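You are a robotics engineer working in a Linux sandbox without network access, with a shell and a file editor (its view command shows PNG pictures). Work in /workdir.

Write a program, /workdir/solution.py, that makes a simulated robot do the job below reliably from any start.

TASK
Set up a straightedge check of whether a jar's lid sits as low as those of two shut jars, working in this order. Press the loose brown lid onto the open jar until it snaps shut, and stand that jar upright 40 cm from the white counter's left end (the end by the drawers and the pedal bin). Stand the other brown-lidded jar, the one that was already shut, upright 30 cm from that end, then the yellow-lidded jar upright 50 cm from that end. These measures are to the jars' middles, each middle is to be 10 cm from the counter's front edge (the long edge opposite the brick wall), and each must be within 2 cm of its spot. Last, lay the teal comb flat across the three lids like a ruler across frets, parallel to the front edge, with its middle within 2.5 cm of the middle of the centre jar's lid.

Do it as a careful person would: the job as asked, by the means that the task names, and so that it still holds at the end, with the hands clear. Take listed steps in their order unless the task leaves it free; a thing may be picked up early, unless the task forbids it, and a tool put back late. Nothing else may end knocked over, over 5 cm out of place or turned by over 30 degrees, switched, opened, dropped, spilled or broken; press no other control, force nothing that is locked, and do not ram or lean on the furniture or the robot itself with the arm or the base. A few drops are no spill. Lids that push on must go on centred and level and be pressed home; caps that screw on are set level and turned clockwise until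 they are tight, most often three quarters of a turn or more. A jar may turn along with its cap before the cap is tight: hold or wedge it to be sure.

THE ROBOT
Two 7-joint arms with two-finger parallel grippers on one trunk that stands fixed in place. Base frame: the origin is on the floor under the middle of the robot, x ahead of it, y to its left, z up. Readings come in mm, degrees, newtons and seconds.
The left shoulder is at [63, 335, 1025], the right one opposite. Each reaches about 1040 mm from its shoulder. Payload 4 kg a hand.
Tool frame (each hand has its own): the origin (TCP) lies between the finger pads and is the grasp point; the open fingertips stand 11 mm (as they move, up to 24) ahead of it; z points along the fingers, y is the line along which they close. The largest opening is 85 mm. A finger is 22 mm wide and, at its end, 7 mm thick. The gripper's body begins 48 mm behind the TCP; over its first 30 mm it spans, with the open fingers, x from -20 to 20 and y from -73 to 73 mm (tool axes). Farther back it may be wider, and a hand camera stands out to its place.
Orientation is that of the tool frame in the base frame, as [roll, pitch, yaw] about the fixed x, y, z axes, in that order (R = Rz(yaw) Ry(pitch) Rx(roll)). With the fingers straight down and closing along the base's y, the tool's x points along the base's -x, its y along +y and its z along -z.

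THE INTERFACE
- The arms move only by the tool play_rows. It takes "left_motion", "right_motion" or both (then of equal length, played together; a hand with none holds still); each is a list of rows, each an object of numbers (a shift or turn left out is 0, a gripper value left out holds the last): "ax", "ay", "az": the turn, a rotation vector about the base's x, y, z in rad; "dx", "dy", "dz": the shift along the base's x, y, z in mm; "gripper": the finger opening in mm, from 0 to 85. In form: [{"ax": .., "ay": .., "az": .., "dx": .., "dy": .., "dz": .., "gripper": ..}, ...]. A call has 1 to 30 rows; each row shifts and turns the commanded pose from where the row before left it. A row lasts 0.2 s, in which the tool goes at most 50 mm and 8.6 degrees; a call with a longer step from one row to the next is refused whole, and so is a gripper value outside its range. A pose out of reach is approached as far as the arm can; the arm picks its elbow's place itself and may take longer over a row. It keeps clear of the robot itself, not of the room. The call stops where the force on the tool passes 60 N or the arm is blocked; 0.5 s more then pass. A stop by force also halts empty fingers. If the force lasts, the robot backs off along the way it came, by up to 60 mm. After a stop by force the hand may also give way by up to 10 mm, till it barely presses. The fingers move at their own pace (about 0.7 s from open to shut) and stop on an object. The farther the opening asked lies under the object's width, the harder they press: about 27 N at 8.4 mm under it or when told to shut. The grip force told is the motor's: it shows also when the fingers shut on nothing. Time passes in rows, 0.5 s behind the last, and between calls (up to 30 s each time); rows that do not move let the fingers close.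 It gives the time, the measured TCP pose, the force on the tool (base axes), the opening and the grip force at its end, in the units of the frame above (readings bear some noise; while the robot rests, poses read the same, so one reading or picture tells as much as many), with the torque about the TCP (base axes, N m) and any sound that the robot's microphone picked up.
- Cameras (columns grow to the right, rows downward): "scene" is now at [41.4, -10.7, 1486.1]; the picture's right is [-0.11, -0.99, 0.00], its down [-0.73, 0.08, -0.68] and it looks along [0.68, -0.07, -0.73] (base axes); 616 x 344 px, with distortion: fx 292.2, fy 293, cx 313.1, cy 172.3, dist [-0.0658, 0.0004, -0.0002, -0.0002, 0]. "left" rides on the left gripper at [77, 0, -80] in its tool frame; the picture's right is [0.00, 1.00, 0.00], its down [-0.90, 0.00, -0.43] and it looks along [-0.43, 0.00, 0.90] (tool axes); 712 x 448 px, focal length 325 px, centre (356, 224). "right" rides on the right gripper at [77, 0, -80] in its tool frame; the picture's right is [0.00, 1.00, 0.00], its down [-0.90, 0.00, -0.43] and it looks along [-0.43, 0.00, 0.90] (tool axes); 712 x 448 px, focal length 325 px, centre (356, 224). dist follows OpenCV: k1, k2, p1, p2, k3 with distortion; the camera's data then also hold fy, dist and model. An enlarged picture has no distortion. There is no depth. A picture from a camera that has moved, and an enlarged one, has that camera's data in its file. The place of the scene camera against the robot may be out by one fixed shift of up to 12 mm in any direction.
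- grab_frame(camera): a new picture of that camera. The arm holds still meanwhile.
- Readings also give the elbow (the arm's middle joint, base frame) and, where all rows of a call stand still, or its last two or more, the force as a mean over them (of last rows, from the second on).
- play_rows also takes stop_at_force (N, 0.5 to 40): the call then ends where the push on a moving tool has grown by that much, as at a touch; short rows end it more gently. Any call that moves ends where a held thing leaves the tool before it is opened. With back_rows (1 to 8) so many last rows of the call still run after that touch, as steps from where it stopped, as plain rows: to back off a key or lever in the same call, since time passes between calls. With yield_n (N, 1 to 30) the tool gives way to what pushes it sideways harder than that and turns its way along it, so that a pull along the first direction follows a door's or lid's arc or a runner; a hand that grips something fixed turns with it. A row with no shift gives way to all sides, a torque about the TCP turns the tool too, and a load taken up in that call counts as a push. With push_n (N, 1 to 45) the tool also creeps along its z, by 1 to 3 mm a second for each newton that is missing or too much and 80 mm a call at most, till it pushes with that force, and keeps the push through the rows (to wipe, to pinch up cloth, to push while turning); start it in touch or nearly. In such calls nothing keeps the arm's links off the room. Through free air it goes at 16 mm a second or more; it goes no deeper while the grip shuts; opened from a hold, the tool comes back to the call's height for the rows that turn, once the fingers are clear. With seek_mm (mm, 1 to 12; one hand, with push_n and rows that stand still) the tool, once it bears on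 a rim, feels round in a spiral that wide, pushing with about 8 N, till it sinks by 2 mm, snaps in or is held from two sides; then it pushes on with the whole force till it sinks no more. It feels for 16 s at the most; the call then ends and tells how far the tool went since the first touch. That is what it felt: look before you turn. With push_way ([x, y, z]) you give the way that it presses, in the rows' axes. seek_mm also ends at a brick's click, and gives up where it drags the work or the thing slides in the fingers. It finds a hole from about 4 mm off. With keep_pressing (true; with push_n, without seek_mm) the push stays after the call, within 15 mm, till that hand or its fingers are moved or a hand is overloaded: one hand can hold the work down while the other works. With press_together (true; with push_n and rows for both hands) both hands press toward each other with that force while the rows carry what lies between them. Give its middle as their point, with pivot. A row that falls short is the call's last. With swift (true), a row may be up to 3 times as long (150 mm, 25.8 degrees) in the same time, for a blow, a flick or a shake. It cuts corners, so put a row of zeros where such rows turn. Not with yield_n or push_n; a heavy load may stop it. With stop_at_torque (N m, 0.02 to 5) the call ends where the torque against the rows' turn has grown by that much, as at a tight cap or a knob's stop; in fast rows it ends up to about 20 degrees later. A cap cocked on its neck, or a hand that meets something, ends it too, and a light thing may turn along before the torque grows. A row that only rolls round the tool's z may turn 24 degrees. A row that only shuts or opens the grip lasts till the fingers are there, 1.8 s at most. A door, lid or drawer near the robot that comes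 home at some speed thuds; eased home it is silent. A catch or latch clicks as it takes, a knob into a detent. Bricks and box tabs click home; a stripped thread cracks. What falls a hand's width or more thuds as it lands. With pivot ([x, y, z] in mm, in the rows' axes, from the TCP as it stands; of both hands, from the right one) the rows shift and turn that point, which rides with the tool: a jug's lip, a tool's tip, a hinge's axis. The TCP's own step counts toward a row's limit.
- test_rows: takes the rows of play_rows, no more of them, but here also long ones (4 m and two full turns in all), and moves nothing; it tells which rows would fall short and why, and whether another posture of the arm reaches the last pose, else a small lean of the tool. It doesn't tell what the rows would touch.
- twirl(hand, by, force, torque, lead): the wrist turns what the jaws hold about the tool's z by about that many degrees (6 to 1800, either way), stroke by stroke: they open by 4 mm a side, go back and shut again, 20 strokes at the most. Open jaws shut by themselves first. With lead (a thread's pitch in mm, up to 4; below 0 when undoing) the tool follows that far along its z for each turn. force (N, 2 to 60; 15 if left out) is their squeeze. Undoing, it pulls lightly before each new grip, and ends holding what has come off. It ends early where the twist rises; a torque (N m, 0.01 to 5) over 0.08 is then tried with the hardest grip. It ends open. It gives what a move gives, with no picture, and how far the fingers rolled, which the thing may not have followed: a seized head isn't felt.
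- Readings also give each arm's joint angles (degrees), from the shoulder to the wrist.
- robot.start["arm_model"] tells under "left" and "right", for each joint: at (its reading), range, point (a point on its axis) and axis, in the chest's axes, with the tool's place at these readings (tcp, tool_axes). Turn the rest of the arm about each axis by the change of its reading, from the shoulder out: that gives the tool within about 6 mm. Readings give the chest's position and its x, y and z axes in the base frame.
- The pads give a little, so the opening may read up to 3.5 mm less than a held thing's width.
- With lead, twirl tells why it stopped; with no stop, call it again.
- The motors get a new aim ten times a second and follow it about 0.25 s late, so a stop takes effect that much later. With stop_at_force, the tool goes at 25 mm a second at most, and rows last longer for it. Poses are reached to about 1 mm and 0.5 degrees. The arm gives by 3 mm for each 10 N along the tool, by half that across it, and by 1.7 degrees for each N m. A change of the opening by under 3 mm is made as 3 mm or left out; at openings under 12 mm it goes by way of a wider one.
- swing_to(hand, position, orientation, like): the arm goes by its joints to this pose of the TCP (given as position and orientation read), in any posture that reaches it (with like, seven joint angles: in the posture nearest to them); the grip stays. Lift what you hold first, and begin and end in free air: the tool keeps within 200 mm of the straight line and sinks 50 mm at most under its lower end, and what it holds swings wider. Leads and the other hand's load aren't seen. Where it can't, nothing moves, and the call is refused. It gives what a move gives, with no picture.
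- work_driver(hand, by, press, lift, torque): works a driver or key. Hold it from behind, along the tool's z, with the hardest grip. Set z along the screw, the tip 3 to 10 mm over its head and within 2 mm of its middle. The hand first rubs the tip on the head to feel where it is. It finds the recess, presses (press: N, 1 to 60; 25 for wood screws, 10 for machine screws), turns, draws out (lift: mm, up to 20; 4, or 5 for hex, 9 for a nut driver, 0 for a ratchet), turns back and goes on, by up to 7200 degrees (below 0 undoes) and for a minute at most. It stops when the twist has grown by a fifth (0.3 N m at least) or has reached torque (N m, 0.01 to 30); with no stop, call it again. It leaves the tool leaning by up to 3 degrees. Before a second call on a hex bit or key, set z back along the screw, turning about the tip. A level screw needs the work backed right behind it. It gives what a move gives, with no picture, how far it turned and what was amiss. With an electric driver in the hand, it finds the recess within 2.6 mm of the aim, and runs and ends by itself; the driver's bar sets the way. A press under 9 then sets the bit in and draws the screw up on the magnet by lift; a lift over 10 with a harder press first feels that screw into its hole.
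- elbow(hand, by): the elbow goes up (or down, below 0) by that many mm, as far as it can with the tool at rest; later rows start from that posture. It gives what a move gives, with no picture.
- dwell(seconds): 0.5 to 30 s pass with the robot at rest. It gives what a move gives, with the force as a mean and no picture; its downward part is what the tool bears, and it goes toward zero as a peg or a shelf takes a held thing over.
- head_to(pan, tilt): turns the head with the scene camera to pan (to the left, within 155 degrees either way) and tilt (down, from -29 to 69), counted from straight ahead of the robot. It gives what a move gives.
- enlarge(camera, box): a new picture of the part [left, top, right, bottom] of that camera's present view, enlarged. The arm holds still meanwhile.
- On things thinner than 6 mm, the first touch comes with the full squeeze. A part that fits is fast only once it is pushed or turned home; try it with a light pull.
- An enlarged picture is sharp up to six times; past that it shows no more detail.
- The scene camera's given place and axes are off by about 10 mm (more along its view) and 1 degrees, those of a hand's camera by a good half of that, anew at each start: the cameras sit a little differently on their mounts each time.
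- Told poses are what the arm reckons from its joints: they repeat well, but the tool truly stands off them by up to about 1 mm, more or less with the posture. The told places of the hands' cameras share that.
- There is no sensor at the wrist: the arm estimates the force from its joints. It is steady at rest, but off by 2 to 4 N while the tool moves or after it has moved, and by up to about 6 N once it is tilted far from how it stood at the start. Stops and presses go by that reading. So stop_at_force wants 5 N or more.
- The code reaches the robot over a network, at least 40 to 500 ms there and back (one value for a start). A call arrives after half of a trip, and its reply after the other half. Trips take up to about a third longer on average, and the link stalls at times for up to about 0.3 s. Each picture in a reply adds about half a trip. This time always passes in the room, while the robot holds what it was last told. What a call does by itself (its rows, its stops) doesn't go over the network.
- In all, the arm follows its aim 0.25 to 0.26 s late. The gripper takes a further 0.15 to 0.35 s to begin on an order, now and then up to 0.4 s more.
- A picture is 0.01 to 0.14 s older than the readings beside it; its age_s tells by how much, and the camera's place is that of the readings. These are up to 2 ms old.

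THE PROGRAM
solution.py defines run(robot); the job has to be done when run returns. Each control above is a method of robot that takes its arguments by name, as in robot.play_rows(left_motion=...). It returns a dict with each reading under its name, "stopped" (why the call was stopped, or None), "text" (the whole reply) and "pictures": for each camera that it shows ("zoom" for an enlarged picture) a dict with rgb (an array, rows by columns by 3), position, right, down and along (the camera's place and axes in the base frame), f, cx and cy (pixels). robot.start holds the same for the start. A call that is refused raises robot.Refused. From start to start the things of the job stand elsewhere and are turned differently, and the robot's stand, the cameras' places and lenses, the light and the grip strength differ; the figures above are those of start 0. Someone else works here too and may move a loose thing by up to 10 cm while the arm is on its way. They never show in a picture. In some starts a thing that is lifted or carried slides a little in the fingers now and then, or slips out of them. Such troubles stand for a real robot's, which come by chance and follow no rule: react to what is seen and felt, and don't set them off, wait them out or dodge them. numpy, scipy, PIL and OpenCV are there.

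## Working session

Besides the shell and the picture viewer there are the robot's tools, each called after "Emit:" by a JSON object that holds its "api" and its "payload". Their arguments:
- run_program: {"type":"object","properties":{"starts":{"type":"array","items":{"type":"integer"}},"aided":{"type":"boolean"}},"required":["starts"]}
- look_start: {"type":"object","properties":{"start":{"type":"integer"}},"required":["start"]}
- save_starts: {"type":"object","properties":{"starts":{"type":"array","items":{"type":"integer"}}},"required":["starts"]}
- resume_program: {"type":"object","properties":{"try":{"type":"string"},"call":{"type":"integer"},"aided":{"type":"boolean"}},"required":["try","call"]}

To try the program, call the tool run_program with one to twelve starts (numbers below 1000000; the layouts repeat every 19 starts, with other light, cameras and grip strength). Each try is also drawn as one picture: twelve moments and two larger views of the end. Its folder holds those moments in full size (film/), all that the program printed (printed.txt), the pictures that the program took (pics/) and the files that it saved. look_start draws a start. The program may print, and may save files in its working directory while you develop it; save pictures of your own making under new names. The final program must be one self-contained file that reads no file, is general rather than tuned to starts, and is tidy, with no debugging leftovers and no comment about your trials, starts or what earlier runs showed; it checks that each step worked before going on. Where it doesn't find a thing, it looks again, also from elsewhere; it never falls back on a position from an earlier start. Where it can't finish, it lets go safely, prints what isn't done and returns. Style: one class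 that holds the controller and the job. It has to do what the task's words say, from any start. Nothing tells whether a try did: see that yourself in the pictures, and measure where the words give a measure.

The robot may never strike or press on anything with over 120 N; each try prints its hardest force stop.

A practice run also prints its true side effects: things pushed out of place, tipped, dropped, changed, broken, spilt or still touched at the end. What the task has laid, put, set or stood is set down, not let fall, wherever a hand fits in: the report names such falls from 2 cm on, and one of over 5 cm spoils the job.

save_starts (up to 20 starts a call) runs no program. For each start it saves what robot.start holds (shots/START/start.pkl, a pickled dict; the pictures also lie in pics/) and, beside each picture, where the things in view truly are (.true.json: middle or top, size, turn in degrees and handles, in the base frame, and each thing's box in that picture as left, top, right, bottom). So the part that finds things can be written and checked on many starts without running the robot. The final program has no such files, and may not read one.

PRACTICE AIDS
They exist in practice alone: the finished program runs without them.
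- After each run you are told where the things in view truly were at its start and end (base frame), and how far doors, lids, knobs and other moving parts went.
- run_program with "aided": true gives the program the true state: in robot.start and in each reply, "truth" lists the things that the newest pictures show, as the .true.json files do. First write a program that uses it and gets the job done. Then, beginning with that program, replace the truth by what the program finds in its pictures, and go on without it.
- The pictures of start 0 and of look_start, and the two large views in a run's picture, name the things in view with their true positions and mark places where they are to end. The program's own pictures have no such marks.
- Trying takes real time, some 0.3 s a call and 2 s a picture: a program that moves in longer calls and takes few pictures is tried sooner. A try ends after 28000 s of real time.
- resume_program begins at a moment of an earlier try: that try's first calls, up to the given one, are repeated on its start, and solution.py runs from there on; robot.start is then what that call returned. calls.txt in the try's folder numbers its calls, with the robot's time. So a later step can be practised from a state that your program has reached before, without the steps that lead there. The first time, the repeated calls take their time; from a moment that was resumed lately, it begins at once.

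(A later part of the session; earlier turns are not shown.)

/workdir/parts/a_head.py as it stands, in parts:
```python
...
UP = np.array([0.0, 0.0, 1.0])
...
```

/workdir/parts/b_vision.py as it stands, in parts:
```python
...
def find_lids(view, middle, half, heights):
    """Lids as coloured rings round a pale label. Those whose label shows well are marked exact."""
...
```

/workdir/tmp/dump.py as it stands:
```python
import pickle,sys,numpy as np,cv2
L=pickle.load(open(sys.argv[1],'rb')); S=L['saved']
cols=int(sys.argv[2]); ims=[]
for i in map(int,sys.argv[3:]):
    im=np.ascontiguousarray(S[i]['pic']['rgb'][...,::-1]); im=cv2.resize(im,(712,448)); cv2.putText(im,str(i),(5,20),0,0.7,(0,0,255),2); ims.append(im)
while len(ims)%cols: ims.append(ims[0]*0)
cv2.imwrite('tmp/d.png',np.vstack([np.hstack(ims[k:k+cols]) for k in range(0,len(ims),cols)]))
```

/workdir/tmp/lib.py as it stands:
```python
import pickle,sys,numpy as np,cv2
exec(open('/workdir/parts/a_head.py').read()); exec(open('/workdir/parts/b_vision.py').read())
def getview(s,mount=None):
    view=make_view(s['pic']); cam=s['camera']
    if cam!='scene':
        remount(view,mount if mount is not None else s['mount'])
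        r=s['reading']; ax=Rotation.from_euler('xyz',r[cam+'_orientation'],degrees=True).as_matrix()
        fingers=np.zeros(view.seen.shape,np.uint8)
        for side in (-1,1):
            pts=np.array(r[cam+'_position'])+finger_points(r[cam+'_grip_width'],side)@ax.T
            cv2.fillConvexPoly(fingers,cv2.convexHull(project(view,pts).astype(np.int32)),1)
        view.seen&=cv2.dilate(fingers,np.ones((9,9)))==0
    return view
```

Emit:
{"api": "run_program", "payload": {"starts": [12,13,17,5,14,15], "aided": true}}

```text
start 12: the program ran to its end; ended at 214 s after 149 calls; force stops 0; side effects: none; picture: runs/007_start12/film.png
truly, at the start (base frame, mm): body butter jar middle [438.0, 85.0, 925.0], turned -45.0 degrees; counter front strip top [594.0, -57.0, 900.0], turned -45.0 degrees; body butter jar middle [665.0, -226.0, 925.0], turned -45.0 degrees; clay mask jar middle [750.0, -127.0, 925.0], turned -45.0 degrees; comb middle [651.0, 23.0, 902.0], turned -45.0 degrees; lid middle [368.0, 156.0, 905.0], turned -45.0 degrees; kitchen scale tare button middle [526.0, 243.0, 919.0], slid to -0.0 (shut 0.0, open 2.0); kitchen scale middle [548.0, 343.0, 909.0], turned -45.0 degrees; hand mirror middle [672.0, 241.0, 906.0], turned 48.0 degrees; lid middle [665.0, -226.0, 948.0], turned -45.0 degrees; spray bottle trigger middle [674.0, 541.0, 1125.0], turned to -0.0 degrees (shut 0.0, open 20.0)
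truly, at the end (base frame, mm): body butter jar middle [563.0, -71.0, 925.0], turned -45.0 degrees; body butter jar middle [494.0, 1.0, 925.0], turned -45.0 degrees; clay mask jar middle [634.0, -141.0, 925.0], turned -45.0 degrees; comb middle [562.0, -72.0, 955.0], turned -44.0 degrees; lid middle [563.0, -71.0, 948.0], turned -44.0 degrees; kitchen scale middle [548.0, 343.0, 909.0], turned -45.0 degrees; kitchen scale tare button middle [526.0, 243.0, 919.0], slid to -0.0 (shut 0.0, open 2.0); spray bottle trigger middle [674.0, 541.0, 1125.0], turned to -0.0 degrees (shut 0.0, open 20.0)
truly, parts that move: kitchen scale tare button slides from 0 (shut) to 2 (open) mm: -0 at the start, -0 to -0 on the way, -0 at the end; spray bottle trigger turns from 0 (shut) to 20 (open) degrees: -0 at the start, -0 to -0 on the way, -0 at the end; outlet switch turns from -12 (shut) to 12 (open) degrees: -12 at the start, -12 to -12 on the way, -12 at the end; second drawer slides from 0 (shut) to 485 (open) mm: 0 at the start, 0 to 0 on the way, 0 at the end

start 13: the program ran to its end; ended at 207 s after 159 calls; force stops 0; side effects: cream jar was dropped, not set down; picture: runs/007_start13/film.png
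truly, at the start (base frame, mm): body butter jar middle [531.0, 80.0, 925.0], turned 129.0 degrees; counter front strip top [665.0, -56.0, 900.0], turned -45.0 degrees; body butter jar middle [735.0, -226.0, 925.0], turned -45.0 degrees; clay mask jar middle [820.0, -127.0, 925.0], turned -45.0 degrees; comb middle [707.0, 29.0, 902.0], turned -45.0 degrees; lid middle [438.0, 156.0, 905.0], turned -45.0 degrees; kitchen scale tare button middle [597.0, 243.0, 919.0], slid to -0.0 (shut 0.0, open 2.0); kitchen scale middle [619.0, 343.0, 909.0], turned -45.0 degrees
truly, at the end (base frame, mm): body butter jar middle [280.0, 319.0, 25.0], turned 138.0 degrees; counter front strip top [665.0, -56.0, 900.0], turned -45.0 degrees; body butter jar middle [735.0, -226.0, 925.0], turned -45.0 degrees; clay mask jar middle [820.0, -127.0, 925.0], turned -45.0 degrees; comb middle [707.0, 29.0, 902.0], turned -45.0 degrees; lid middle [280.0, 319.0, 48.0], turned -35.0 degrees; kitchen scale middle [619.0, 344.0, 909.0], turned -45.0 degrees; kitchen scale tare button middle [597.0, 245.0, 919.0], slid to -0.0 (shut 0.0, open 2.0)
truly, parts that move: kitchen scale tare button slides from 0 (shut) to 2 (open) mm: -0 at the start, -0 to -0 on the way, -0 at the end; top drawer slides from 0 (shut) to 485 (open) mm: -0 at the start, -0 to -0 on the way, -0 at the end; second drawer slides from 0 (shut) to 485 (open) mm: 0 at the start, 0 to 0 on the way, 0 at the end; spray bottle trigger turns from 0 (shut) to 20 (open) degrees: -0 at the start, -0 to -0 on the way, -0 at the end

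start 17: the program ran to its end; ended at 219 s after 157 calls; force stops 0; side effects: none; picture: runs/007_start17/film.png
truly, at the start (base frame, mm): body butter jar middle [368.0, 85.0, 925.0], turned -45.0 degrees; counter front strip top [523.0, -56.0, 900.0], turned -45.0 degrees; body butter jar middle [594.0, -226.0, 925.0], turned -45.0 degrees; clay mask jar middle [679.0, -127.0, 925.0], turned -45.0 degrees; comb middle [547.0, 24.0, 902.0], turned -45.0 degrees; lid middle [297.0, 156.0, 905.0], turned -45.0 degrees; kitchen scale tare button middle [455.0, 243.0, 919.0], slid to -0.0 (shut 0.0, open 2.0); kitchen scale middle [477.0, 343.0, 909.0], turned -45.0 degrees; lid middle [594.0, -226.0, 948.0], turned -45.0 degrees; hand mirror middle [601.0, 241.0, 906.0], turned 48.0 degrees; lid middle [679.0, -127.0, 948.0], turned -45.0 degrees; spray bottle trigger middle [603.0, 541.0, 1125.0], turned to -0.0 degrees (shut 0.0, open 20.0); spray bottle middle [633.0, 520.0, 1035.0], turned -35.0 degrees; sponge middle [746.0, 407.0, 916.0]
truly, at the end (base frame, mm): body butter jar middle [492.0, -70.0, 925.0], turned -45.0 degrees; body butter jar middle [423.0, -1.0, 925.0], turned -45.0 degrees; clay mask jar middle [563.0, -142.0, 925.0], turned -45.0 degrees; comb middle [493.0, -71.0, 955.0], turned -45.0 degrees; lid middle [492.0, -70.0, 948.0], turned -45.0 degrees; kitchen scale middle [477.0, 343.0, 909.0], turned -45.0 degrees; spray bottle trigger middle [603.0, 541.0, 1125.0], turned to -0.0 degrees (shut 0.0, open 20.0); kitchen scale tare button middle [455.0, 243.0, 919.0], slid to -0.0 (shut 0.0, open 2.0); spray bottle middle [633.0, 520.0, 1035.0], turned -35.0 degrees
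truly, parts that move: kitchen scale tare button slides from 0 (shut) to 2 (open) mm: -0 at the start, -0 to -0 on the way, -0 at the end; spray bottle trigger turns from 0 (shut) to 20 (open) degrees: -0 at the start, -0 to -0 on the way, -0 at the end; outlet switch turns from -12 (shut) to 12 (open) degrees: -12 at the start, -12 to -12 on the way, -12 at the end

start 5: the program ran to its end; ended at 365 s after 229 calls; force stops 0; side effects: none; picture: runs/007_start5/film.png
truly, at the start (base frame, mm): body butter jar middle [403.0, 120.0, 925.0], turned -45.0 degrees; counter front strip top [559.0, -21.0, 900.0], turned -45.0 degrees; body butter jar middle [629.0, -191.0, 925.0], turned -45.0 degrees; clay mask jar middle [714.0, -92.0, 925.0], turned -45.0 degrees; comb middle [616.0, 52.0, 902.0], turned -45.0 degrees; lid middle [332.0, 191.0, 905.0], turned -45.0 degrees; kitchen scale tare button middle [491.0, 279.0, 919.0], slid to -0.0 (shut 0.0, open 2.0); kitchen scale middle [513.0, 378.0, 909.0], turned -45.0 degrees; lid middle [629.0, -191.0, 948.0], turned -45.0 degrees; hand mirror middle [637.0, 276.0, 906.0], turned 48.0 degrees; spray bottle trigger middle [638.0, 576.0, 1125.0], turned to -0.0 degrees (shut 0.0, open 20.0); lid middle [714.0, -92.0, 948.0], turned -45.0 degrees
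truly, at the end (base frame, mm): body butter jar middle [528.0, -36.0, 925.0], turned -44.0 degrees; body butter jar middle [457.0, 35.0, 925.0], turned -45.0 degrees; clay mask jar middle [598.0, -109.0, 925.0], turned -45.0 degrees; comb middle [528.0, -37.0, 955.0], turned -44.0 degrees; lid middle [528.0, -36.0, 948.0], turned -44.0 degrees; kitchen scale middle [513.0, 378.0, 909.0], turned -45.0 degrees; kitchen scale tare button middle [491.0, 279.0, 919.0], slid to -0.0 (shut 0.0, open 2.0); spray bottle trigger middle [638.0, 576.0, 1125.0], turned to -0.0 degrees (shut 0.0, open 20.0); spray bottle middle [668.0, 555.0, 1035.0], turned -35.0 degrees
truly, parts that move: kitchen scale tare button slides from 0 (shut) to 2 (open) mm: -0 at the start, -0 to -0 on the way, -0 at the end; spray bottle trigger turns from 0 (shut) to 20 (open) degrees: -0 at the start, -0 to -0 on the way, -0 at the end; outlet switch turns from -12 (shut) to 12 (open) degrees: -12 at the start, -12 to -12 on the way, -12 at the end; second drawer slides from 0 (shut) to 485 (open) mm: 0 at the start, 0 to 0 on the way, 0 at the end

start 14: the program ran to its end; ended at 249 s after 152 calls; force stops 0; side effects: none; picture: runs/007_start14/film.png
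truly, at the start (base frame, mm): body butter jar middle [438.0, 85.0, 925.0], turned -45.0 degrees; counter front strip top [594.0, -56.0, 900.0], turned -45.0 degrees; body butter jar middle [665.0, -226.0, 925.0], turned -45.0 degrees; clay mask jar middle [750.0, -127.0, 925.0], turned -45.0 degrees; comb middle [643.0, 9.0, 902.0], turned -45.0 degrees; lid middle [368.0, 156.0, 905.0], turned -45.0 degrees; lid middle [665.0, -226.0, 948.0], turned -45.0 degrees; kitchen scale tare button middle [526.0, 243.0, 919.0], slid to -0.0 (shut 0.0, open 2.0); lid middle [750.0, -127.0, 948.0], turned -45.0 degrees; kitchen scale middle [548.0, 343.0, 909.0], turned -45.0 degrees
truly, at the end (base frame, mm): body butter jar middle [563.0, -72.0, 925.0], turned -44.0 degrees; body butter jar middle [491.0, -1.0, 925.0], turned -45.0 degrees; clay mask jar middle [635.0, -143.0, 925.0], turned -45.0 degrees; comb middle [565.0, -76.0, 955.0], turned -45.0 degrees; lid middle [563.0, -72.0, 948.0], turned -42.0 degrees; kitchen scale middle [548.0, 343.0, 909.0], turned -45.0 degrees; kitchen scale tare button middle [526.0, 243.0, 919.0], slid to -0.0 (shut 0.0, open 2.0); spray bottle trigger middle [673.0, 541.0, 1125.0], turned to -0.0 degrees (shut 0.0, open 20.0)
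truly, parts that move: kitchen scale tare button slides from 0 (shut) to 2 (open) mm: -0 at the start, -0 to -0 on the way, -0 at the end; spray bottle trigger turns from 0 (shut) to 20 (open) degrees: -0 at the start, -0 to -0 on the way, -0 at the end; outlet switch turns from -12 (shut) to 12 (open) degrees: -12 at the start, -12 to -12 on the way, -12 at the end; second drawer slides from 0 (shut) to 485 (open) mm: 0 at the start, 0 to 0 on the way, 0 at the end

start 15: the program ran to its end; ended at 186 s after 140 calls; force stops 0; side effects: none; picture: runs/007_start15/film.png
truly, at the start (base frame, mm): body butter jar middle [474.0, 49.0, 925.0], turned -45.0 degrees; counter front strip top [629.0, -92.0, 900.0], turned -45.0 degrees; body butter jar middle [700.0, -262.0, 925.0], turned -45.0 degrees; clay mask jar middle [785.0, -163.0, 925.0], turned -45.0 degrees; comb middle [680.0, -9.0, 902.0], turned -45.0 degrees; lid middle [403.0, 120.0, 905.0], turned -45.0 degrees; lid middle [700.0, -262.0, 948.0], turned -45.0 degrees; kitchen scale tare button middle [561.0, 208.0, 919.0], slid to -0.0 (shut 0.0, open 2.0); kitchen scale middle [583.0, 308.0, 909.0], turned -45.0 degrees; lid middle [785.0, -163.0, 948.0], turned -45.0 degrees
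truly, at the end (base frame, mm): body butter jar middle [597.0, -106.0, 925.0], turned -45.0 degrees; body butter jar middle [527.0, -34.0, 925.0], turned -45.0 degrees; clay mask jar middle [668.0, -177.0, 925.0], turned -45.0 degrees; comb middle [600.0, -105.0, 955.0], turned -45.0 degrees; lid middle [597.0, -106.0, 948.0], turned -44.0 degrees; kitchen scale middle [583.0, 308.0, 909.0], turned -45.0 degrees; spray bottle trigger middle [709.0, 505.0, 1125.0], turned to -0.0 degrees (shut 0.0, open 20.0)
truly, parts that move: kitchen scale tare button slides from 0 (shut) to 2 (open) mm: -0 at the start, -0 to -0 on the way, -0 at the end; spray bottle trigger turns from 0 (shut) to 20 (open) degrees: -0 at the start, -0 to -0 on the way, -0 at the end; outlet switch turns from -12 (shut) to 12 (open) degrees: -12 at the start, -12 to -12 on the way, -12 at the end; second drawer slides from 0 (shut) to 485 (open) mm: 0 at the start, 0 to 0 on the way, 0 at the end
```

```bash
cd /workdir && awk '/CORNER/,0' runs/007_start13/printed.txt | cut -c1-170 | head -90
```

```text
CORNER [281.2 140. ] -45.08 err [-2. -2.] head [  5. -12.  -0.]
THING brown jar [ 736.8 -227.8  950.1] sl 0.0 err(298.8 -383.8 41.1)
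THING yellow jar [ 822.1 -127.4  950.1] sl 0.0 err(384.1 -283.4 41.1)
THING comb [708.   28.1 901.1] sl 0.0 err(1.0 -0.9 -2.9 yaw -0.2)
THING lid [439.2 155.7 906.6] sl 0.0 err(1.2 -0.3 -2.4)
THING centre jar [531.9  79.2 946.1] sl 0.0 err(0.9 -0.8 -2.9)
Shutting the open jar.
  plan lid ('left', 0, -30, -30, 0, [[439.0, 156.0, 973.0], [532.0, 79.0, 973.0]])
   t=61.6 l [439.2, 153.7, 1001.4, -30.2, -0.0, 0.0] Fz=-0.3 w=85.2 g=0.1    
   PIC 14 left ['next_step', 'shut_jar', 'take']
  seen: lid err(0.8 -0.2 -2.4)
   t=62.9 l [439.3, 153.8, 1001.7, -30.3, -0.0, 0.0] Fz=-0.2 w=85.2 g=0.1    
   t=67.6 l [439.2, 154.0, 910.8, -30.3, -0.0, -0.1] Fz=2.2 w=85.2 g=0.1 {'stop_at_force': 6} stopped in row 20 (left hand): the force on the tool changed by as much as w
   t=68.3 l [439.3, 153.6, 916.1, -30.3, -0.0, 0.0] Fz=-1.4 w=85.2 g=0.1    
   PIC 15 left ['shut_jar', 'take', 'lower_around']
  resight True  [438.6 156.8 906.6] sl 0.0 err(0.6 0.8 -2.4)
   t=69.9 l [439.3, 153.5, 916.3, -30.3, -0.0, -0.1] Fz=-0.4 w=71.2 g=41.8    
   t=70.9 l [439.3, 154.0, 933.6, -30.3, -0.0, 0.0] Fz=-2.0 w=71.2 g=41.1    
   PIC 16 left ['take', 'check_held', 'check_held']
  held:  [438.  155.7 924.6] sl 0.1 err(0.0 0.7 -2.4) change [-0.5 -1.6  0.7]
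   t=73.0 l [439.6, 153.1, 975.4, -30.4, -0.0, 0.0] Fz=0.1 w=71.2 g=41.5    
   t=74.2 l [480.3, 108.3, 975.4, -30.3, -0.1, 0.0] Fz=-0.7 w=71.2 g=41.8    
   PIC 17 left ['sight_jar', 'check_held', 'check_held']
  held:  [478.8 109.9 966. ] sl 0.1 err(0.8 0.9 -3.0) change [-0.2 -0.1 -0.4]
  jar True  [531.3  79.8 946.1] sl 0.0 err(0.3 -0.2 -2.9)
   t=76.6 l [532.5, 77.8, 976.7, -30.4, -0.0, 0.0] Fz=-0.5 w=71.2 g=41.5    
   PIC 18 left ['press_lid_on', 'check_held', 'check_held']
  held:  [531.3  79.4 967.4] sl 0.1 err(0.3 0.4 -2.6) change [0.3 0.  0.1]
   t=77.8 l [532.5, 78.0, 970.1, -30.4, -0.0, 0.0] Fz=0.8 w=71.2 g=41.5    
   t=79.7 l [532.0, 78.2, 965.1, -30.4, -0.0, 0.0] Fz=2.2 w=71.2 g=41.7 {'stop_at_force': 7} stopped in row 6 (left hand): the force on the tool changed by as much as was
   t=80.7 l [532.4, 78.2, 964.8, -30.2, 0.1, 0.3] Fz=11.4 w=71.2 g=41.9    
   t=81.5 l [532.7, 78.5, 964.7, -30.0, -0.1, 0.5] Fz=17.1 w=71.2 g=42.3    
   t=82.2 l [532.8, 78.6, 964.6, -30.0, 0.1, 0.6] Fz=21.2 w=71.2 g=42.0    
   t=83.0 l [533.5, 78.8, 959.1, -30.2, 0.4, -0.1] Fz=14.5 w=70.9 g=42.4   snap 
   t=83.8 l [533.5, 78.7, 959.0, -30.2, 0.5, -0.2] Fz=20.8 w=70.9 g=40.9    
   t=84.8 l [533.1, 78.5, 959.3, -30.2, 0.1, -0.2] Fz=1.9 w=70.9 g=41.2    
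   t=86.1 l [532.3, 78.6, 959.3, -30.1, 0.4, -0.2] Fz=1.5 w=70.9 g=40.8 {'stop_at_force': 6} stopped in row 3 (left hand): the force on the tool changed by as much as was
   t=87.3 l [532.4, 78.6, 959.2, -30.1, -0.1, -0.4] Fz=1.4 w=84.8 g=0.0    
   t=88.4 l [531.9, 79.2, 1002.2, -30.1, -0.0, -0.4] Fz=-0.8 w=84.8 g=0.0    
   t=89.6 l [509.3, 92.7, 1062.3, -28.8, 22.1, -0.2] Fz=-0.7 w=84.8 g=0.2    
   PIC 19 left ['shut_jar', 'find', 'view_from_above']
  seen: centre err(191.2 161.0 -2.9) | lid err(0.3 0.5 -2.9)
   t=91.9 l [697.6, 244.0, 1062.3, -8.5, 21.5, 0.0] Fz=0.5 w=84.8 g=0.0    
   PIC 20 left ['shut_jar', 'find', 'view_from_above']
  seen: comb err(-0.5 -3.2 -2.9 yaw -0.5)
   t=96.0 l [280.4, 459.4, 1149.3, -20.0, 0.2, -0.2] Fz=-0.5 w=84.8 g=0.1    
   PIC 21 scene ['shut_jar', 'find', 'head_sightings']
   t=100.1 l [743.3, 283.5, 1113.1, -4.5, 22.0, 0.0] Fz=-0.2 w=84.8 g=0.1    
   PIC 22 left ['shut_jar', 'find', 'view_from_above']
  seen: 
   t=103.5 l [509.4, 113.9, 1112.9, -26.2, 21.8, -0.2] Fz=-1.3 w=84.8 g=0.1    
   PIC 23 left ['shut_jar', 'find', 'view_from_above']
  seen: centre err(230.1 164.2 -2.9) | lid err(0.5 0.2 -2.9)
Shutting the open jar.
  plan lid ('left', 12, -15, -15, 0, [[532.0, 79.0, 973.0], [761.0, 243.0, 973.0]])
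   t=105.7 l [528.1, 80.4, 1001.0, -15.2, 12.0, -0.1] Fz=0.2 w=84.8 g=0.0    
   PIC 24 left ['next_step', 'shut_jar', 'take']
  seen: lid err(0.3 0.9 -2.9)
   t=106.8 l [528.2, 80.1, 1001.5, -15.2, 12.0, -0.1] Fz=0.1 w=84.8 g=0.0    
   t=109.4 l [528.4, 80.9, 955.7, -15.2, 11.9, 0.0] Fz=0.9 w=84.8 g=0.1 {'stop_at_force': 6}   
   PIC 25 left ['shut_jar', 'take', 'lower_around']
  resight True  [531.2  80.2 950.1] sl 0.0 err(0.2 1.2 -2.9)
   t=111.0 l [528.3, 80.9, 956.0, -15.2, 11.9, 0.0] Fz=1.5 w=71.6 g=42.6    
   t=112.0 l [528.3, 80.3, 973.6, -15.2, 11.9, 0.0] Fz=-2.7 w=71.6 g=42.7    
   PIC 26 left ['take', 'check_held', 'check_held']
  held:  [531.2  80.1 968. ] sl 0.0 err(0.2 1.1 -3.0) change [0.  0.6 0.3]
   t=112.9 l [528.6, 80.8, 973.7, -15.2, 11.9, 0.0] Fz=-2.6 w=71.6 g=43.2    
   t=115.7 l [698.7, 258.8, 972.3, -15.3, 11.9, -0.1] Fz=-1.3 w=71.6 g=42.4    
   PIC 27 left ['sight_jar', 'check_held', 'check_held']
  held:  [701.6 258.7 966.8] sl 0.1 err(0.6 0.7 -2.2) change [-0.   0.1  0.1]
   t=116.9 l [714.8, 278.9, 972.3, -15.2, 11.9, -0.1] Fz=-2.1 w=71.6 g=42.9    
   PIC 28 left ['sight_jar', 'check_held', 'check_held']
  held:  [717.7 278.3 966.9] sl 0.1 err(0.7 1.3 -2.1) change [ 0.1 -0.6  0.1]
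   t=118.7 l [649.2, 297.4, 1091.9, -15.3, 11.9, 0.0] Fz=-3.3 w=71.6 g=42.6    
   PIC 29 left ['sight_jar_from_afar', 'check_held', 'check_held']
  held:  [ 652.4  296.9 1086.2] sl 0.0 err(0.4 0.9 -2.8) change [ 0.2  0.1 -0.2]
   t=120.3 l [715.7, 274.4, 1092.1, -15.3, 11.9, -0.1] Fz=-2.0 w=71.6 g=43.0    
   PIC 30 left ['sight_jar_from_afar', 'check_held', 'check_held']
  held:  [ 718.5  273.9 1086.5] sl 0.1 err(0.5 0.9 -2.5) change [-0.4  0.   0.1]
   t=121.4 l [712.9, 260.0, 1092.9, -15.3, 12.0, 0.0] Fz=-2.0 w=71.6 g=42.3    
   PIC 31 left ['sight_jar_from_afar', 'check_held', 'check_held']
  held:  [ 715.8  259.5 1087.4] sl 0.1 err(-0.2 0.5 -2.6) change [0.1 0.1 0. ]
  jar False  [777.1 263.6 946.1] sl 0.0 err(61.1 4.6 -139.9)
   t=122.4 l [713.2, 260.0, 1092.4, -15.3, 11.9, 0.0] Fz=-2.0 w=71.6 g=42.8    
   t=124.2 l [715.2, 280.3, 972.8, -15.2, 12.0, 0.0] Fz=-1.8 w=71.6 g=42.8    
   PIC 32 left ['sight_jar', 'check_held', 'check_held']
  held:  [718.3 280.  967.4] sl 0.1 err(0.3 1.0 -2.6) change [0.1 0.2 0.2]
   PIC 33 scene ['sight_jar', 'sight_jar_from_afar', 'head_sightings']
   t=126.3 l [648.7, 296.7, 1092.9, -15.3, 11.9, 0.0] Fz=-2.4 w=71.6 g=43.1    
   PIC 34 left ['sight_jar_from_afar', 'check_held', 'check_held']
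```

View /workdir/runs/007_start13/film.png

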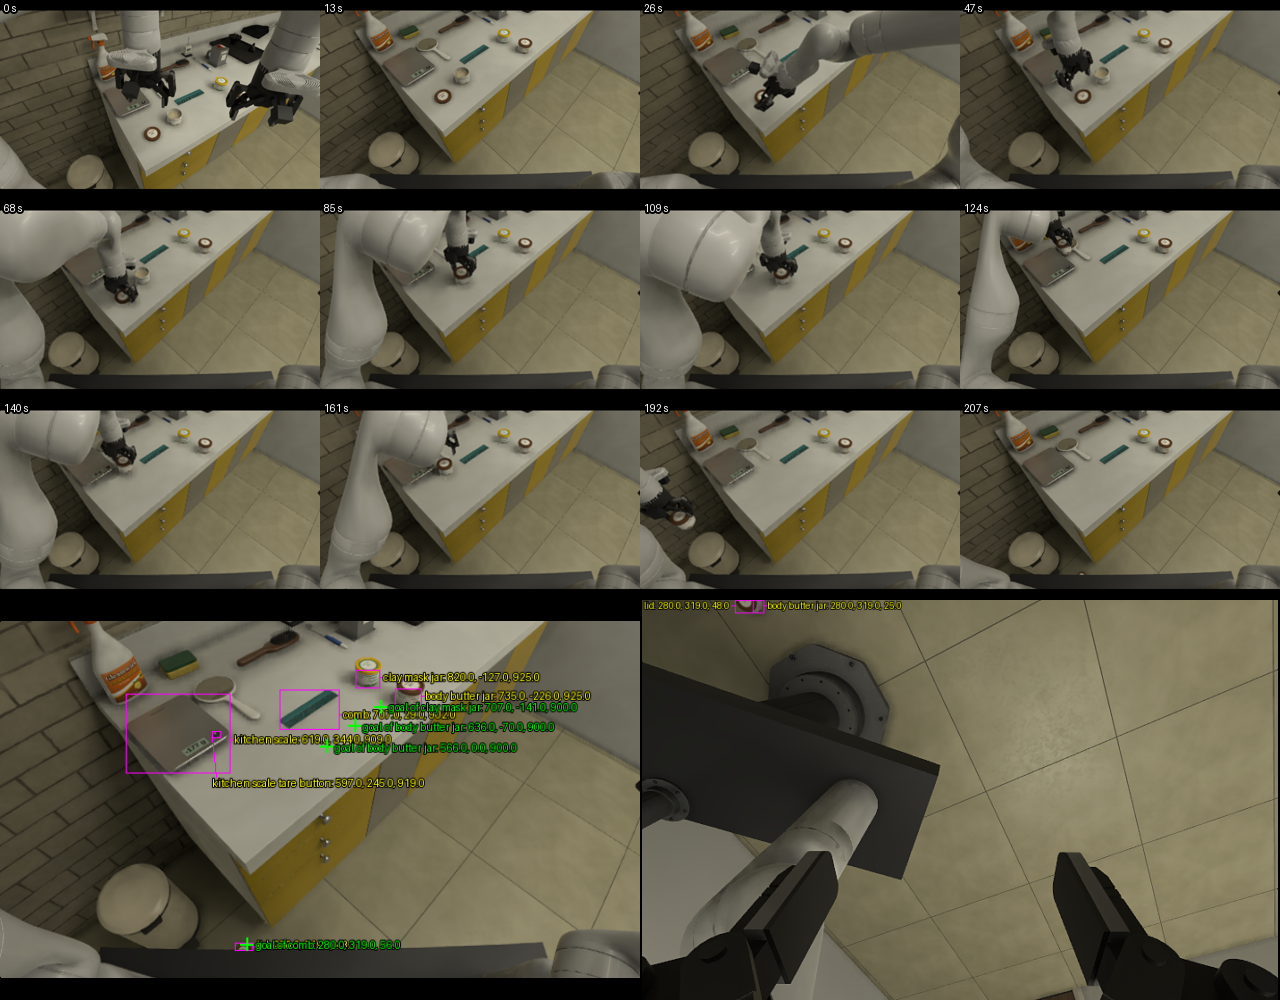

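```bash
cd /workdir && grep -v '^ *$' runs/007_start13/printed.txt | cut -c1-150 | tail -22; cat > tmp/sum.sh <<'E'
#!/bin/bash
# compact summary of runs
for d in "$@"; do echo "== $d"; grep -E "^(MOUNT|CORNER|[A-Z][a-z]+ |Done|Stopped|Traceback|  plan|  jar|  held: LOST|  resight False|HOOK)" $d/printed.txt | sed -E 's/, \[\[.*//' | cut -c1-110 | tr '\n' ';' | sed 's/  */ /g'; echo; done
E
chmod +x tmp/sum.sh; tmp/sum.sh runs/007_start5 runs/007_start14;  grep -h -E "^(MOUNT|CORNER)" runs/007_*/printed.txt
```

```text
  held:  [419.5 606.4 969. ] sl 0.1 err(0.5 0.4 -3.0) change [ 0.2 -0.1  0.2]
   t=187.7 l [399.3, 639.4, 973.6, 14.9, 4.1, 0.0] Fz=-1.7 w=70.9 g=40.2    
   PIC 57 left ['sight_jar', 'check_held', 'check_held']
  held:  [400.5 640.1 968.8] sl 0.0 err(0.5 0.1 -2.2) change [-0.1  0.   0.2]
   t=189.8 l [349.8, 528.3, 974.2, 15.0, 4.2, -0.1] Fz=-1.7 w=70.9 g=40.3    
   PIC 58 left ['sight_jar', 'check_held', 'check_held']
  held:  [351.  529.  968.8] sl 0.1 err(-0.0 1.0 -3.2) change [-0.   0.  -0.6]
   t=191.9 l [309.3, 423.0, 974.6, 14.9, 4.1, 0.0] Fz=-1.8 w=70.9 g=39.8    
   PIC 59 left ['sight_jar', 'check_held', 'check_held']
  held:  [310.7 423.8 969.7] sl 0.0 err(0.7 0.8 -2.3) change [0.2 0.1 0.5]
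  jar False  [340.7 334.6 946.1] sl 0.0 err(30.7 -88.4 -21.9)
   t=193.1 l [309.3, 423.9, 975.1, 14.9, 4.1, -0.1] Fz=-1.6 w=70.9 g=40.5    
   t=194.7 l [278.7, 317.5, 973.9, 14.9, 4.1, -0.1] Fz=-1.1 w=70.9 g=40.4    
   PIC 60 left ['sight_jar', 'check_held', 'check_held']
  held:  [280.  318.2 968.9] sl 0.1 err(0.0 0.2 -3.1) change [-0.  -0.1 -0.1]
   PIC 61 scene ['sight_jar', 'sight_jar_from_afar', 'head_sightings']
Stopped: a place to look from is out of reach. Not done: shutting the open jar, standing the centre jar, standing the brown jar, standing the yellow j
   t=198.9 l [278.9, 318.1, 944.5, 14.9, 4.1, -0.1] Fz=-0.5 w=70.9 g=40.6 {'stop_at_force': 6}   
   t=201.4 l [279.0, 318.0, 904.2, 15.0, 4.1, -0.1] Fz=-1.6 w=70.9 g=40.0 {'stop_at_force': 6}   
   t=202.5 l [279.0, 317.9, 904.2, 15.0, 4.1, -0.1] Fz=0.3 w=85.2 g=0.1   thud 
   t=204.1 l [278.6, 318.1, 1004.2, 14.9, 4.2, -0.1] Fz=-1.5 w=85.2 g=0.1   thud 
   t=206.5 l [279.3, 458.6, 1152.1, -19.8, 0.3, -0.2] Fz=-0.6 w=85.2 g=0.0    
== runs/007_start5
MOUNT right [-0.1 1.3 -4.3] [-0.19 -0.48 -0.02] counter 896.9;MOUNT left [1.6 4. 2.8] [-0.22 -0.13 -0.11] counter 897.6;CORNER [174.2 175.2] -44.92 err [-2.9 -1.8] head [ 3. 17. -0.];Shutting the open jar.; plan lid ('right', 0, 90, 90, 0; jar True [404. 119.6 946.6] sl 0.0 err(1.0 -0.4 -2.4);Standing the centre jar.; plan centre jar ('right', 0, 45, 45, 0;Shutting the open jar.; plan lid ('right', 0, 45, 45, 0; plan lid ('right', 0, 45, 45, 0; jar True [404.1 118.9 946.6] sl 0.0 err(1.1 -0.1 -2.4);Standing the centre jar.; plan centre jar ('right', 0, 45, 45, 0;Standing the brown jar.; plan brown jar ('right', 0, 0, 0, 0; plan brown jar ('right', 0, 0, 0, 0;Standing the yellow jar.; plan yellow jar ('right', 12, 0, 0, 0;Laying the comb.; plan comb ('left', 0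, -45, -45, 0; plan comb ('left', 4, -49, -45, 0;Done: the lid is shut, the three jars stand in their row and the comb lies across them.;
== runs/007_start14
MOUNT right [-0.1 5.3 7.3] [ 0.03 -0.15 0.73] counter 898.5;MOUNT left [ 3.5 6.6 -2.7] [-0.12 -0.34 0.49] counter 897.7;CORNER [208.4 139.1] -44.92 err [-3.7 -2.9] head [22. 0. -0.];Shutting the open jar.; plan lid ('left', 8, -30, -30, 0; jar True [438.4 84. 946.7] sl 0.0 err(0.4 -1.0 -2.3);Standing the centre jar.; plan centre jar ('left', 4, -30, -30, 0;Standing the brown jar.; plan brown jar ('right', 0, 0, 0, 0;Standing the yellow jar.; plan yellow jar ('right', 16, 0, 0, 0;Laying the comb.; plan comb ('left', 4, -45, -45, 0;Done: the lid is shut, the three jars stand in their row and the comb lies across them.;
MOUNT right [-3.4  1.6 -3.5] [-0.03  0.09  0.19] counter 898.0
MOUNT left [-3.8  0.1  1.5] [-0.1   0.07 -0.37] counter 897.7
CORNER [208.5 140.5] -44.93 err [-3.7 -0.5] head [ 7.  9. -0.]
MOUNT right [5.8 2.7 1.9] [-0.16 -0.06 -0.16] counter 898.0
MOUNT left [ 1.6  0.3 -6.3] [-0.44  0.1  -0.38] counter 897.1
CORNER [281.2 140. ] -45.08 err [-2. -2.] head [  5. -12.  -0.]
MOUNT right [-0.1  5.3  7.3] [ 0.03 -0.15  0.73] counter 898.5
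MOUNT left [ 3.5  6.6 -2.7] [-0.12 -0.34  0.49] counter 897.7
CORNER [208.4 139.1] -44.92 err [-3.7 -2.9] head [22.  0. -0.]
MOUNT right [-2.6 -0.8 -2. ] [ 0.17 -0.07  0.09] counter 898.2
MOUNT left [-0.9 -0.6  1.4] [ 0.17  0.26 -0.04] counter 897.8
CORNER [244.4 105.7] -44.98 err [-2.8 -0.3] head [ 9.  1. -0.]
MOUNT right [-4.3 -1.  -1.8] [ 0.15 -0.5  -0.08] counter 897.2
MOUNT left [-5.4  0.2  0.2] [-0.02 -0.46  0.21] counter 897.4
CORNER [138. 142.] -44.97 err [-3.1  0.1] head [ 2. 12. -0.]
MOUNT right [-0.1  1.3 -4.3] [-0.19 -0.48 -0.02] counter 896.9
MOUNT left [1.6 4.  2.8] [-0.22 -0.13 -0.11] counter 897.6
CORNER [174.2 175.2] -44.92 err [-2.9 -1.8] head [ 3. 17. -0.]
```

```bash
cd /workdir && awk '/  jar True/{c++} c==1' runs/007_start5/printed.txt | cut -c1-140 | head -52; python3 tmp/dump.py runs/007_start13/log.pkl 2 9 17 19 14
```

```text
  jar True  [404.  119.6 946.6] sl 0.0 err(1.0 -0.4 -2.4)
   t=116.3 r [405.3, 118.8, 976.8, 90.0, 0.1, 0.1] Fz=-0.8 w=71.9 g=33.9    
   PIC 24 right ['press_lid_on', 'check_held', 'check_held']
  held:  [403.6 119.6 968.2] sl 0.0 err(-1.4 0.6 -2.8) change [0. 0. 0.]
   t=118.0 r [405.4, 118.8, 970.1, 90.0, 0.1, 0.1] Fz=-0.8 w=71.9 g=33.6    
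   t=120.2 r [405.5, 119.0, 964.7, 90.0, 0.2, 0.1] Fz=0.6 w=71.9 g=33.9 {'stop_at_force': 7} stopped in row 7 (right hand): the force on the
   t=121.4 r [405.5, 119.1, 964.6, 90.1, 0.3, 0.3] Fz=9.1 w=71.9 g=33.9    
   t=122.4 r [405.6, 119.2, 964.5, 90.1, 0.3, 0.3] Fz=13.5 w=71.9 g=33.6    
   t=123.5 r [405.7, 119.4, 964.5, 90.1, 0.5, 0.4] Fz=17.6 w=71.9 g=33.7    
   t=124.5 r [405.7, 119.5, 964.4, 90.2, 0.6, 0.4] Fz=22.1 w=71.9 g=33.8    
   t=125.5 r [405.9, 119.9, 963.1, 90.1, 0.8, 0.4] Fz=23.7 w=71.9 g=33.5    
   t=126.5 r [405.5, 120.3, 957.4, 90.0, 0.8, -0.2] Fz=19.0 w=72.5 g=33.3    
   t=127.6 r [405.7, 120.6, 957.0, 90.0, 0.9, -0.5] Fz=23.5 w=72.5 g=34.3    
   t=128.6 r [406.0, 120.7, 956.5, 89.9, 1.0, -0.9] Fz=26.6 w=72.5 g=34.1    
   t=129.6 r [406.3, 120.9, 954.1, 89.9, 1.1, -1.1] Fz=28.1 w=72.5 g=33.9    
   t=131.1 r [405.3, 119.6, 955.3, 90.0, 0.2, 0.0] Fz=2.4 w=72.5 g=33.9    
   t=132.7 r [405.2, 119.6, 955.2, 89.9, 0.4, -0.4] Fz=1.8 w=72.5 g=33.8 {'stop_at_force': 6} stopped in row 4 (right hand): the force on th
   t=134.1 r [405.4, 118.7, 954.2, 89.9, 0.3, 0.1] Fz=0.0 w=85.3 g=0.1    
   t=135.3 r [405.4, 118.7, 1001.9, 90.0, 0.4, 0.1] Fz=-2.0 w=85.3 g=0.1    
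   t=137.7 r [388.8, 99.6, 1062.1, 53.2, 22.1, 0.2] Fz=0.7 w=85.3 g=0.0    
   PIC 25 right ['shut_jar', 'find', 'view_from_above']
  seen: lid err(1.0 0.7 -11.4 truetilt 6)
   t=140.4 r [406.8, 117.6, 1001.8, 60.0, 0.1, 0.0] Fz=-0.6 w=0.0 g=26.6    
   t=142.9 r [406.8, 117.2, 980.6, 60.0, 0.1, 0.1] Fz=1.7 w=0.0 g=26.1 {'stop_at_force': 7} stopped in row 9 (right hand): the force on the 
   t=144.1 r [406.9, 117.1, 979.9, 60.0, 0.3, 0.0] Fz=8.6 w=0.0 g=23.9    
   t=145.2 r [407.2, 117.4, 979.6, 60.0, 0.4, 0.0] Fz=12.1 w=0.0 g=24.3    
   t=146.2 r [407.2, 117.5, 979.5, 60.0, 0.4, 0.0] Fz=16.6 w=0.0 g=24.3    
   t=147.2 r [407.2, 117.5, 979.4, 60.0, 0.4, 0.0] Fz=21.0 w=0.0 g=23.7    
   t=148.2 r [407.2, 117.5, 979.4, 60.0, 0.5, -0.1] Fz=25.4 w=0.0 g=23.7    
   t=149.2 r [407.2, 117.5, 979.3, 60.0, 0.5, -0.1] Fz=29.5 w=0.0 g=24.2    
   t=150.2 r [407.3, 117.6, 979.2, 60.0, 0.6, -0.1] Fz=33.9 w=0.0 g=23.6    
   t=151.6 r [407.4, 117.8, 980.5, 60.0, 0.2, 0.1] Fz=3.5 w=0.0 g=26.8    
   t=152.7 r [407.2, 117.4, 1002.1, 60.0, 0.2, 0.1] Fz=-1.4 w=0.0 g=26.9    
   t=154.3 r [392.1, 98.8, 1062.4, 52.7, 22.1, 0.1] Fz=-2.0 w=85.3 g=0.0    
   PIC 26 right ['shut_jar', 'find', 'view_from_above']
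  seen: centre err(1.4 0.5 -11.4 truetilt 6)
Standing the centre jar.
  plan centre jar ('right', 0, 45, 45, 0, [[407.0, 119.0, 969.0], [528.0, -36.0, 969.0]])
   t=157.0 r [407.8, 119.0, 1002.3, 45.3, -0.0, 0.2] Fz=-2.4 w=85.3 g=0.0    
   PIC 27 right ['next_step', 'put', 'take']
  seen: centre err(0.1 -0.8 -11.4 truetilt 6)
   t=158.7 r [406.2, 118.6, 1001.9, 45.3, -0.0, 0.1] Fz=-2.3 w=85.3 g=0.0    
   t=161.8 r [406.1, 118.6, 946.5, 45.3, -0.1, 0.1] Fz=-0.6 w=85.3 g=0.0 {'stop_at_force': 6}   
   PIC 28 right ['put', 'take', 'lower_around']
  resight True  [406.1 118.2 950.6] sl 0.0 err(0.1 -0.8 -11.4 truetilt 6)
   t=163.7 r [406.1, 118.8, 947.4, 45.3, -0.0, 0.1] Fz=0.0 w=71.9 g=33.9    
   t=164.9 r [406.1, 118.5, 965.2, 45.3, -0.0, 0.1] Fz=-2.4 w=71.9 g=33.4    
   PIC 29 right ['take', 'check_held', 'check_held']
  held:  [406.1 117.9 968.4] sl 0.0 err(-0.9 -1.1 -9.6 truetilt 4) change [0. 0. 0.]
   t=166.4 r [406.1, 118.5, 964.9, 45.3, -0.0, 0.1] Fz=-2.6 w=71.9 g=33.7    
   t=169.1 r [528.2, -35.5, 965.3, 45.4, -0.0, 0.2] Fz=0.3 w=71.9 g=33.4    
   PIC 30 right ['carry', 'check_held', 'check_held']
```

View /workdir/tmp/d.png

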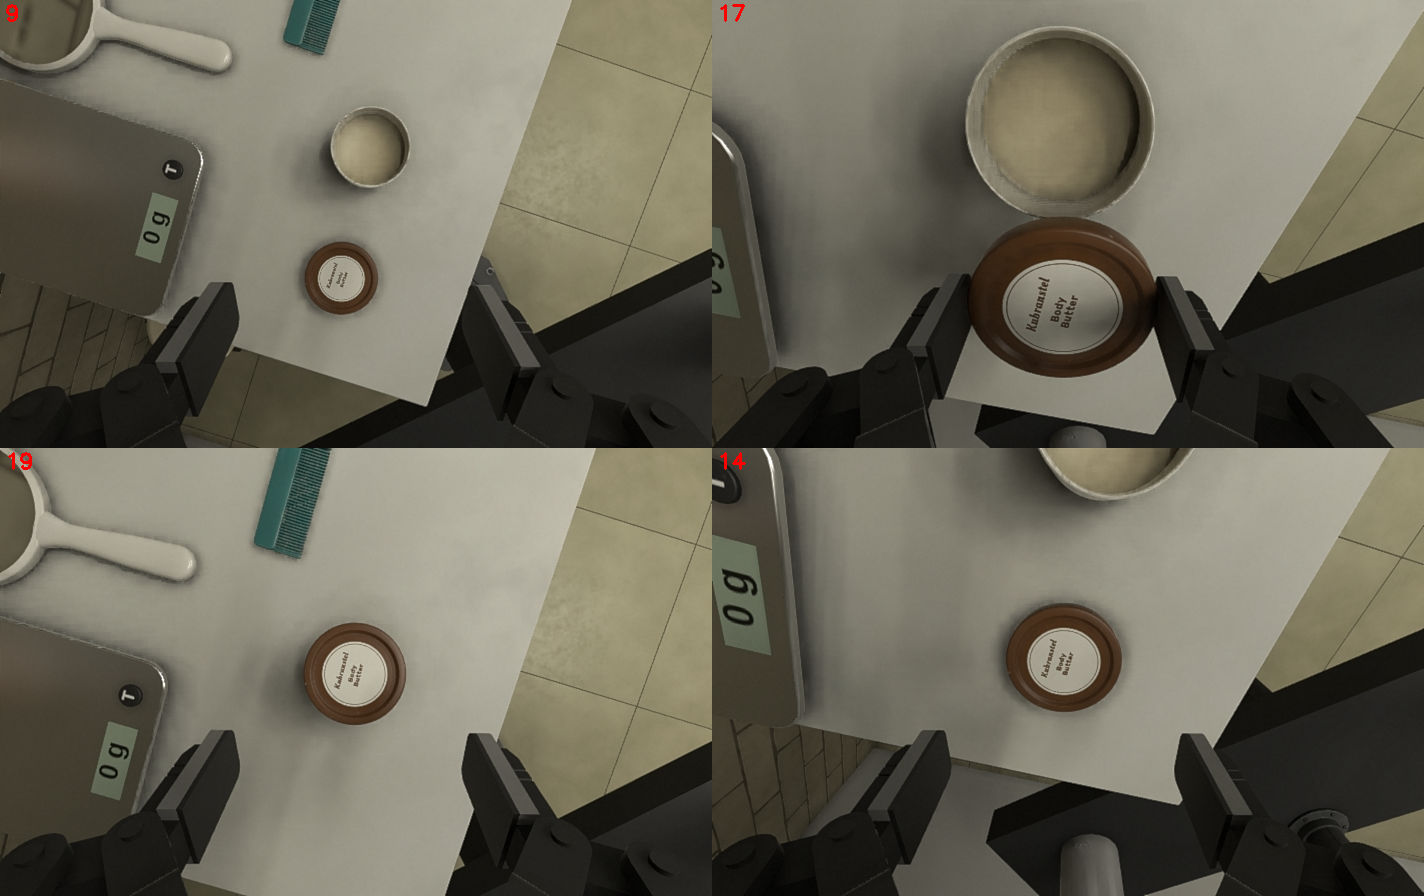

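```bash
cd /workdir && cat > tmp/r7.py <<'E'
exec(open('tmp/lib.py').read())
from multiprocessing import Pool
def job(f):
    out=[]
    L=pickle.load(open(f,'rb')); S=L['saved']
    obs={'left':[],'right':[]}
    for i,s in enumerate(S):
        if s['camera']=='scene' or not s['truth']: continue
        v=getview(s,L['mount'][s['camera']]); v0=getview(s,np.zeros(6))
        T=[t for t in s['truth'] if t['name']=='lid' and not t['tilt']]
        for t in T:
          c=np.r_[t['centre'][:2],t['foot_top_z'][1]]; c[2]=909.4 if c[2]==909 else c[2]
          for l in find_lids(v,c,20,[c[2]]):
            if l.exact and np.linalg.norm(l.top-c)<15: obs[s['camera']].append((v0.origin,v0.axes,(l.top-v.origin)@v.axes,c,i))
    for cam,O in obs.items():
        if len(O)<8: continue
        o,A,loc,c,idx=(np.array(x) for x in zip(*O))
        def f_(x):
            e=(np.einsum('ni,nij->nj',c-x[6]*UP-o,A)-x[:3])@Rotation.from_rotvec(x[3:6]).as_matrix()
            return e-loc*x[7]
        r=least_squares(lambda x:f_(x).ravel(),np.r_[np.zeros(7),1],loss='soft_l1')
        m=L['mount'][cam]
        out.append(' '.join(map(str,(f[5:16],cam[0],len(O),'d shift',np.round(m[:3]-r.x[:3],1),'d rot',np.round(np.degrees(m[3:]-r.x[3:6]),2),'depth %.2f scale %.4f'%tuple(r.x[6:]),'rms',np.round(f_(r.x).std(0),2)))))
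    return out
with Pool(4) as p:
    for o in p.map(job,sys.argv[1:]): print('\n'.join(o))
E
nproc; python3 tmp/r7.py runs/007_*/log.pkl; awk '/CORNER/{exit} /PIC|MOUNT/' runs/007_start5/printed.txt | cut -c1-80
```

```text
2
007_start12 l 18 d shift [ 0.3  2.7 -2.1] d rot [ 0.29  0.03 -0.01] depth 5.09 scale 0.9985 rms [0.63 0.3  0.67]
007_start12 r 23 d shift [1.2 0.8 2.5] d rot [ 0.05 -0.28 -0.05] depth 1.57 scale 1.0091 rms [0.79 0.54 1.2 ]
007_start13 l 44 d shift [-0.9  0.  -0.2] d rot [0.15 0.12 0.24] depth 2.45 scale 0.9986 rms [0.35 0.3  0.37]
007_start13 r 8 d shift [-1.   2.6 -0.1] d rot [ 0.79  0.34 -0.  ] depth 2.79 scale 0.9992 rms [0.81 0.5  0.63]
007_start14 l 19 d shift [-0.1  0.2  0. ] d rot [-0.08  0.28 -0.1 ] depth 3.16 scale 1.0015 rms [0.54 0.45 0.39]
007_start14 r 22 d shift [ 0.7  0.9 -0.3] d rot [-0.09 -0.04 -0.11] depth 1.98 scale 0.9987 rms [0.65 0.39 0.6 ]
007_start15 l 12 d shift [ 1.8  2.4 -0.6] d rot [ 0.27 -0.5  -0.3 ] depth 3.28 scale 0.9990 rms [0.61 0.43 0.58]
007_start15 r 28 d shift [ 1.1 -0.4  0.3] d rot [-0.09 -0.32 -0.08] depth 1.43 scale 0.9996 rms [0.48 0.41 0.65]
007_start17 l 11 d shift [-0.  -3.8  2.6] d rot [-0.87  0.03 -0.53] depth -0.02 scale 0.9982 rms [0.7  0.53 0.38]
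007_start17 r 28 d shift [-1.2 -0.5  3. ] d rot [-0.19 -0.05 -0.05] depth 0.61 scale 0.9998 rms [0.41 0.71 0.57]
007_start5/ l 13 d shift [-1.4 -5.2  5.8] d rot [-0.9   0.28  0.61] depth -2.99 scale 1.0050 rms [0.5  0.65 0.85]
007_start5/ r 38 d shift [ 0.2 -1.1  0.1] d rot [ 0.09 -0.03  0.05] depth 2.11 scale 0.9929 rms [0.69 0.39 0.65]
   PIC 0 scene ['run', 'survey', 'survey']
   PIC 1 scene ['survey', 'survey', 'head_sightings']
   PIC 2 right ['calibrate', 'calibrate', 'view_from_above']
   PIC 3 right ['calibrate', 'calibrate', 'view_from_above']
   PIC 4 right ['survey', 'calibrate', 'calibrate']
   PIC 5 right ['survey', 'calibrate', 'calibrate']
   PIC 6 right ['survey', 'calibrate', 'calibrate']
   PIC 7 right ['survey', 'calibrate', 'calibrate']
MOUNT right [-0.1  1.3 -4.3] [-0.19 -0.48 -0.02] counter 896.9
   PIC 8 left ['calibrate', 'calibrate', 'view_from_above']
   PIC 9 left ['calibrate', 'calibrate', 'view_from_above']
   PIC 10 left ['survey', 'calibrate', 'calibrate']
   PIC 11 left ['survey', 'calibrate', 'calibrate']
   PIC 12 left ['survey', 'calibrate', 'calibrate']
   PIC 13 left ['survey', 'calibrate', 'calibrate']
   PIC 14 left ['calibrate', 'calibrate', 'view_from_above']
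   PIC 15 left ['calibrate', 'calibrate', 'view_from_above']
   PIC 16 left ['survey', 'calibrate', 'calibrate']
   PIC 17 left ['survey', 'calibrate', 'calibrate']
   PIC 18 left ['survey', 'calibrate', 'calibrate']
   PIC 19 left ['survey', 'calibrate', 'calibrate']
MOUNT left [1.6 4.  2.8] [-0.22 -0.13 -0.11] counter 897.6
```

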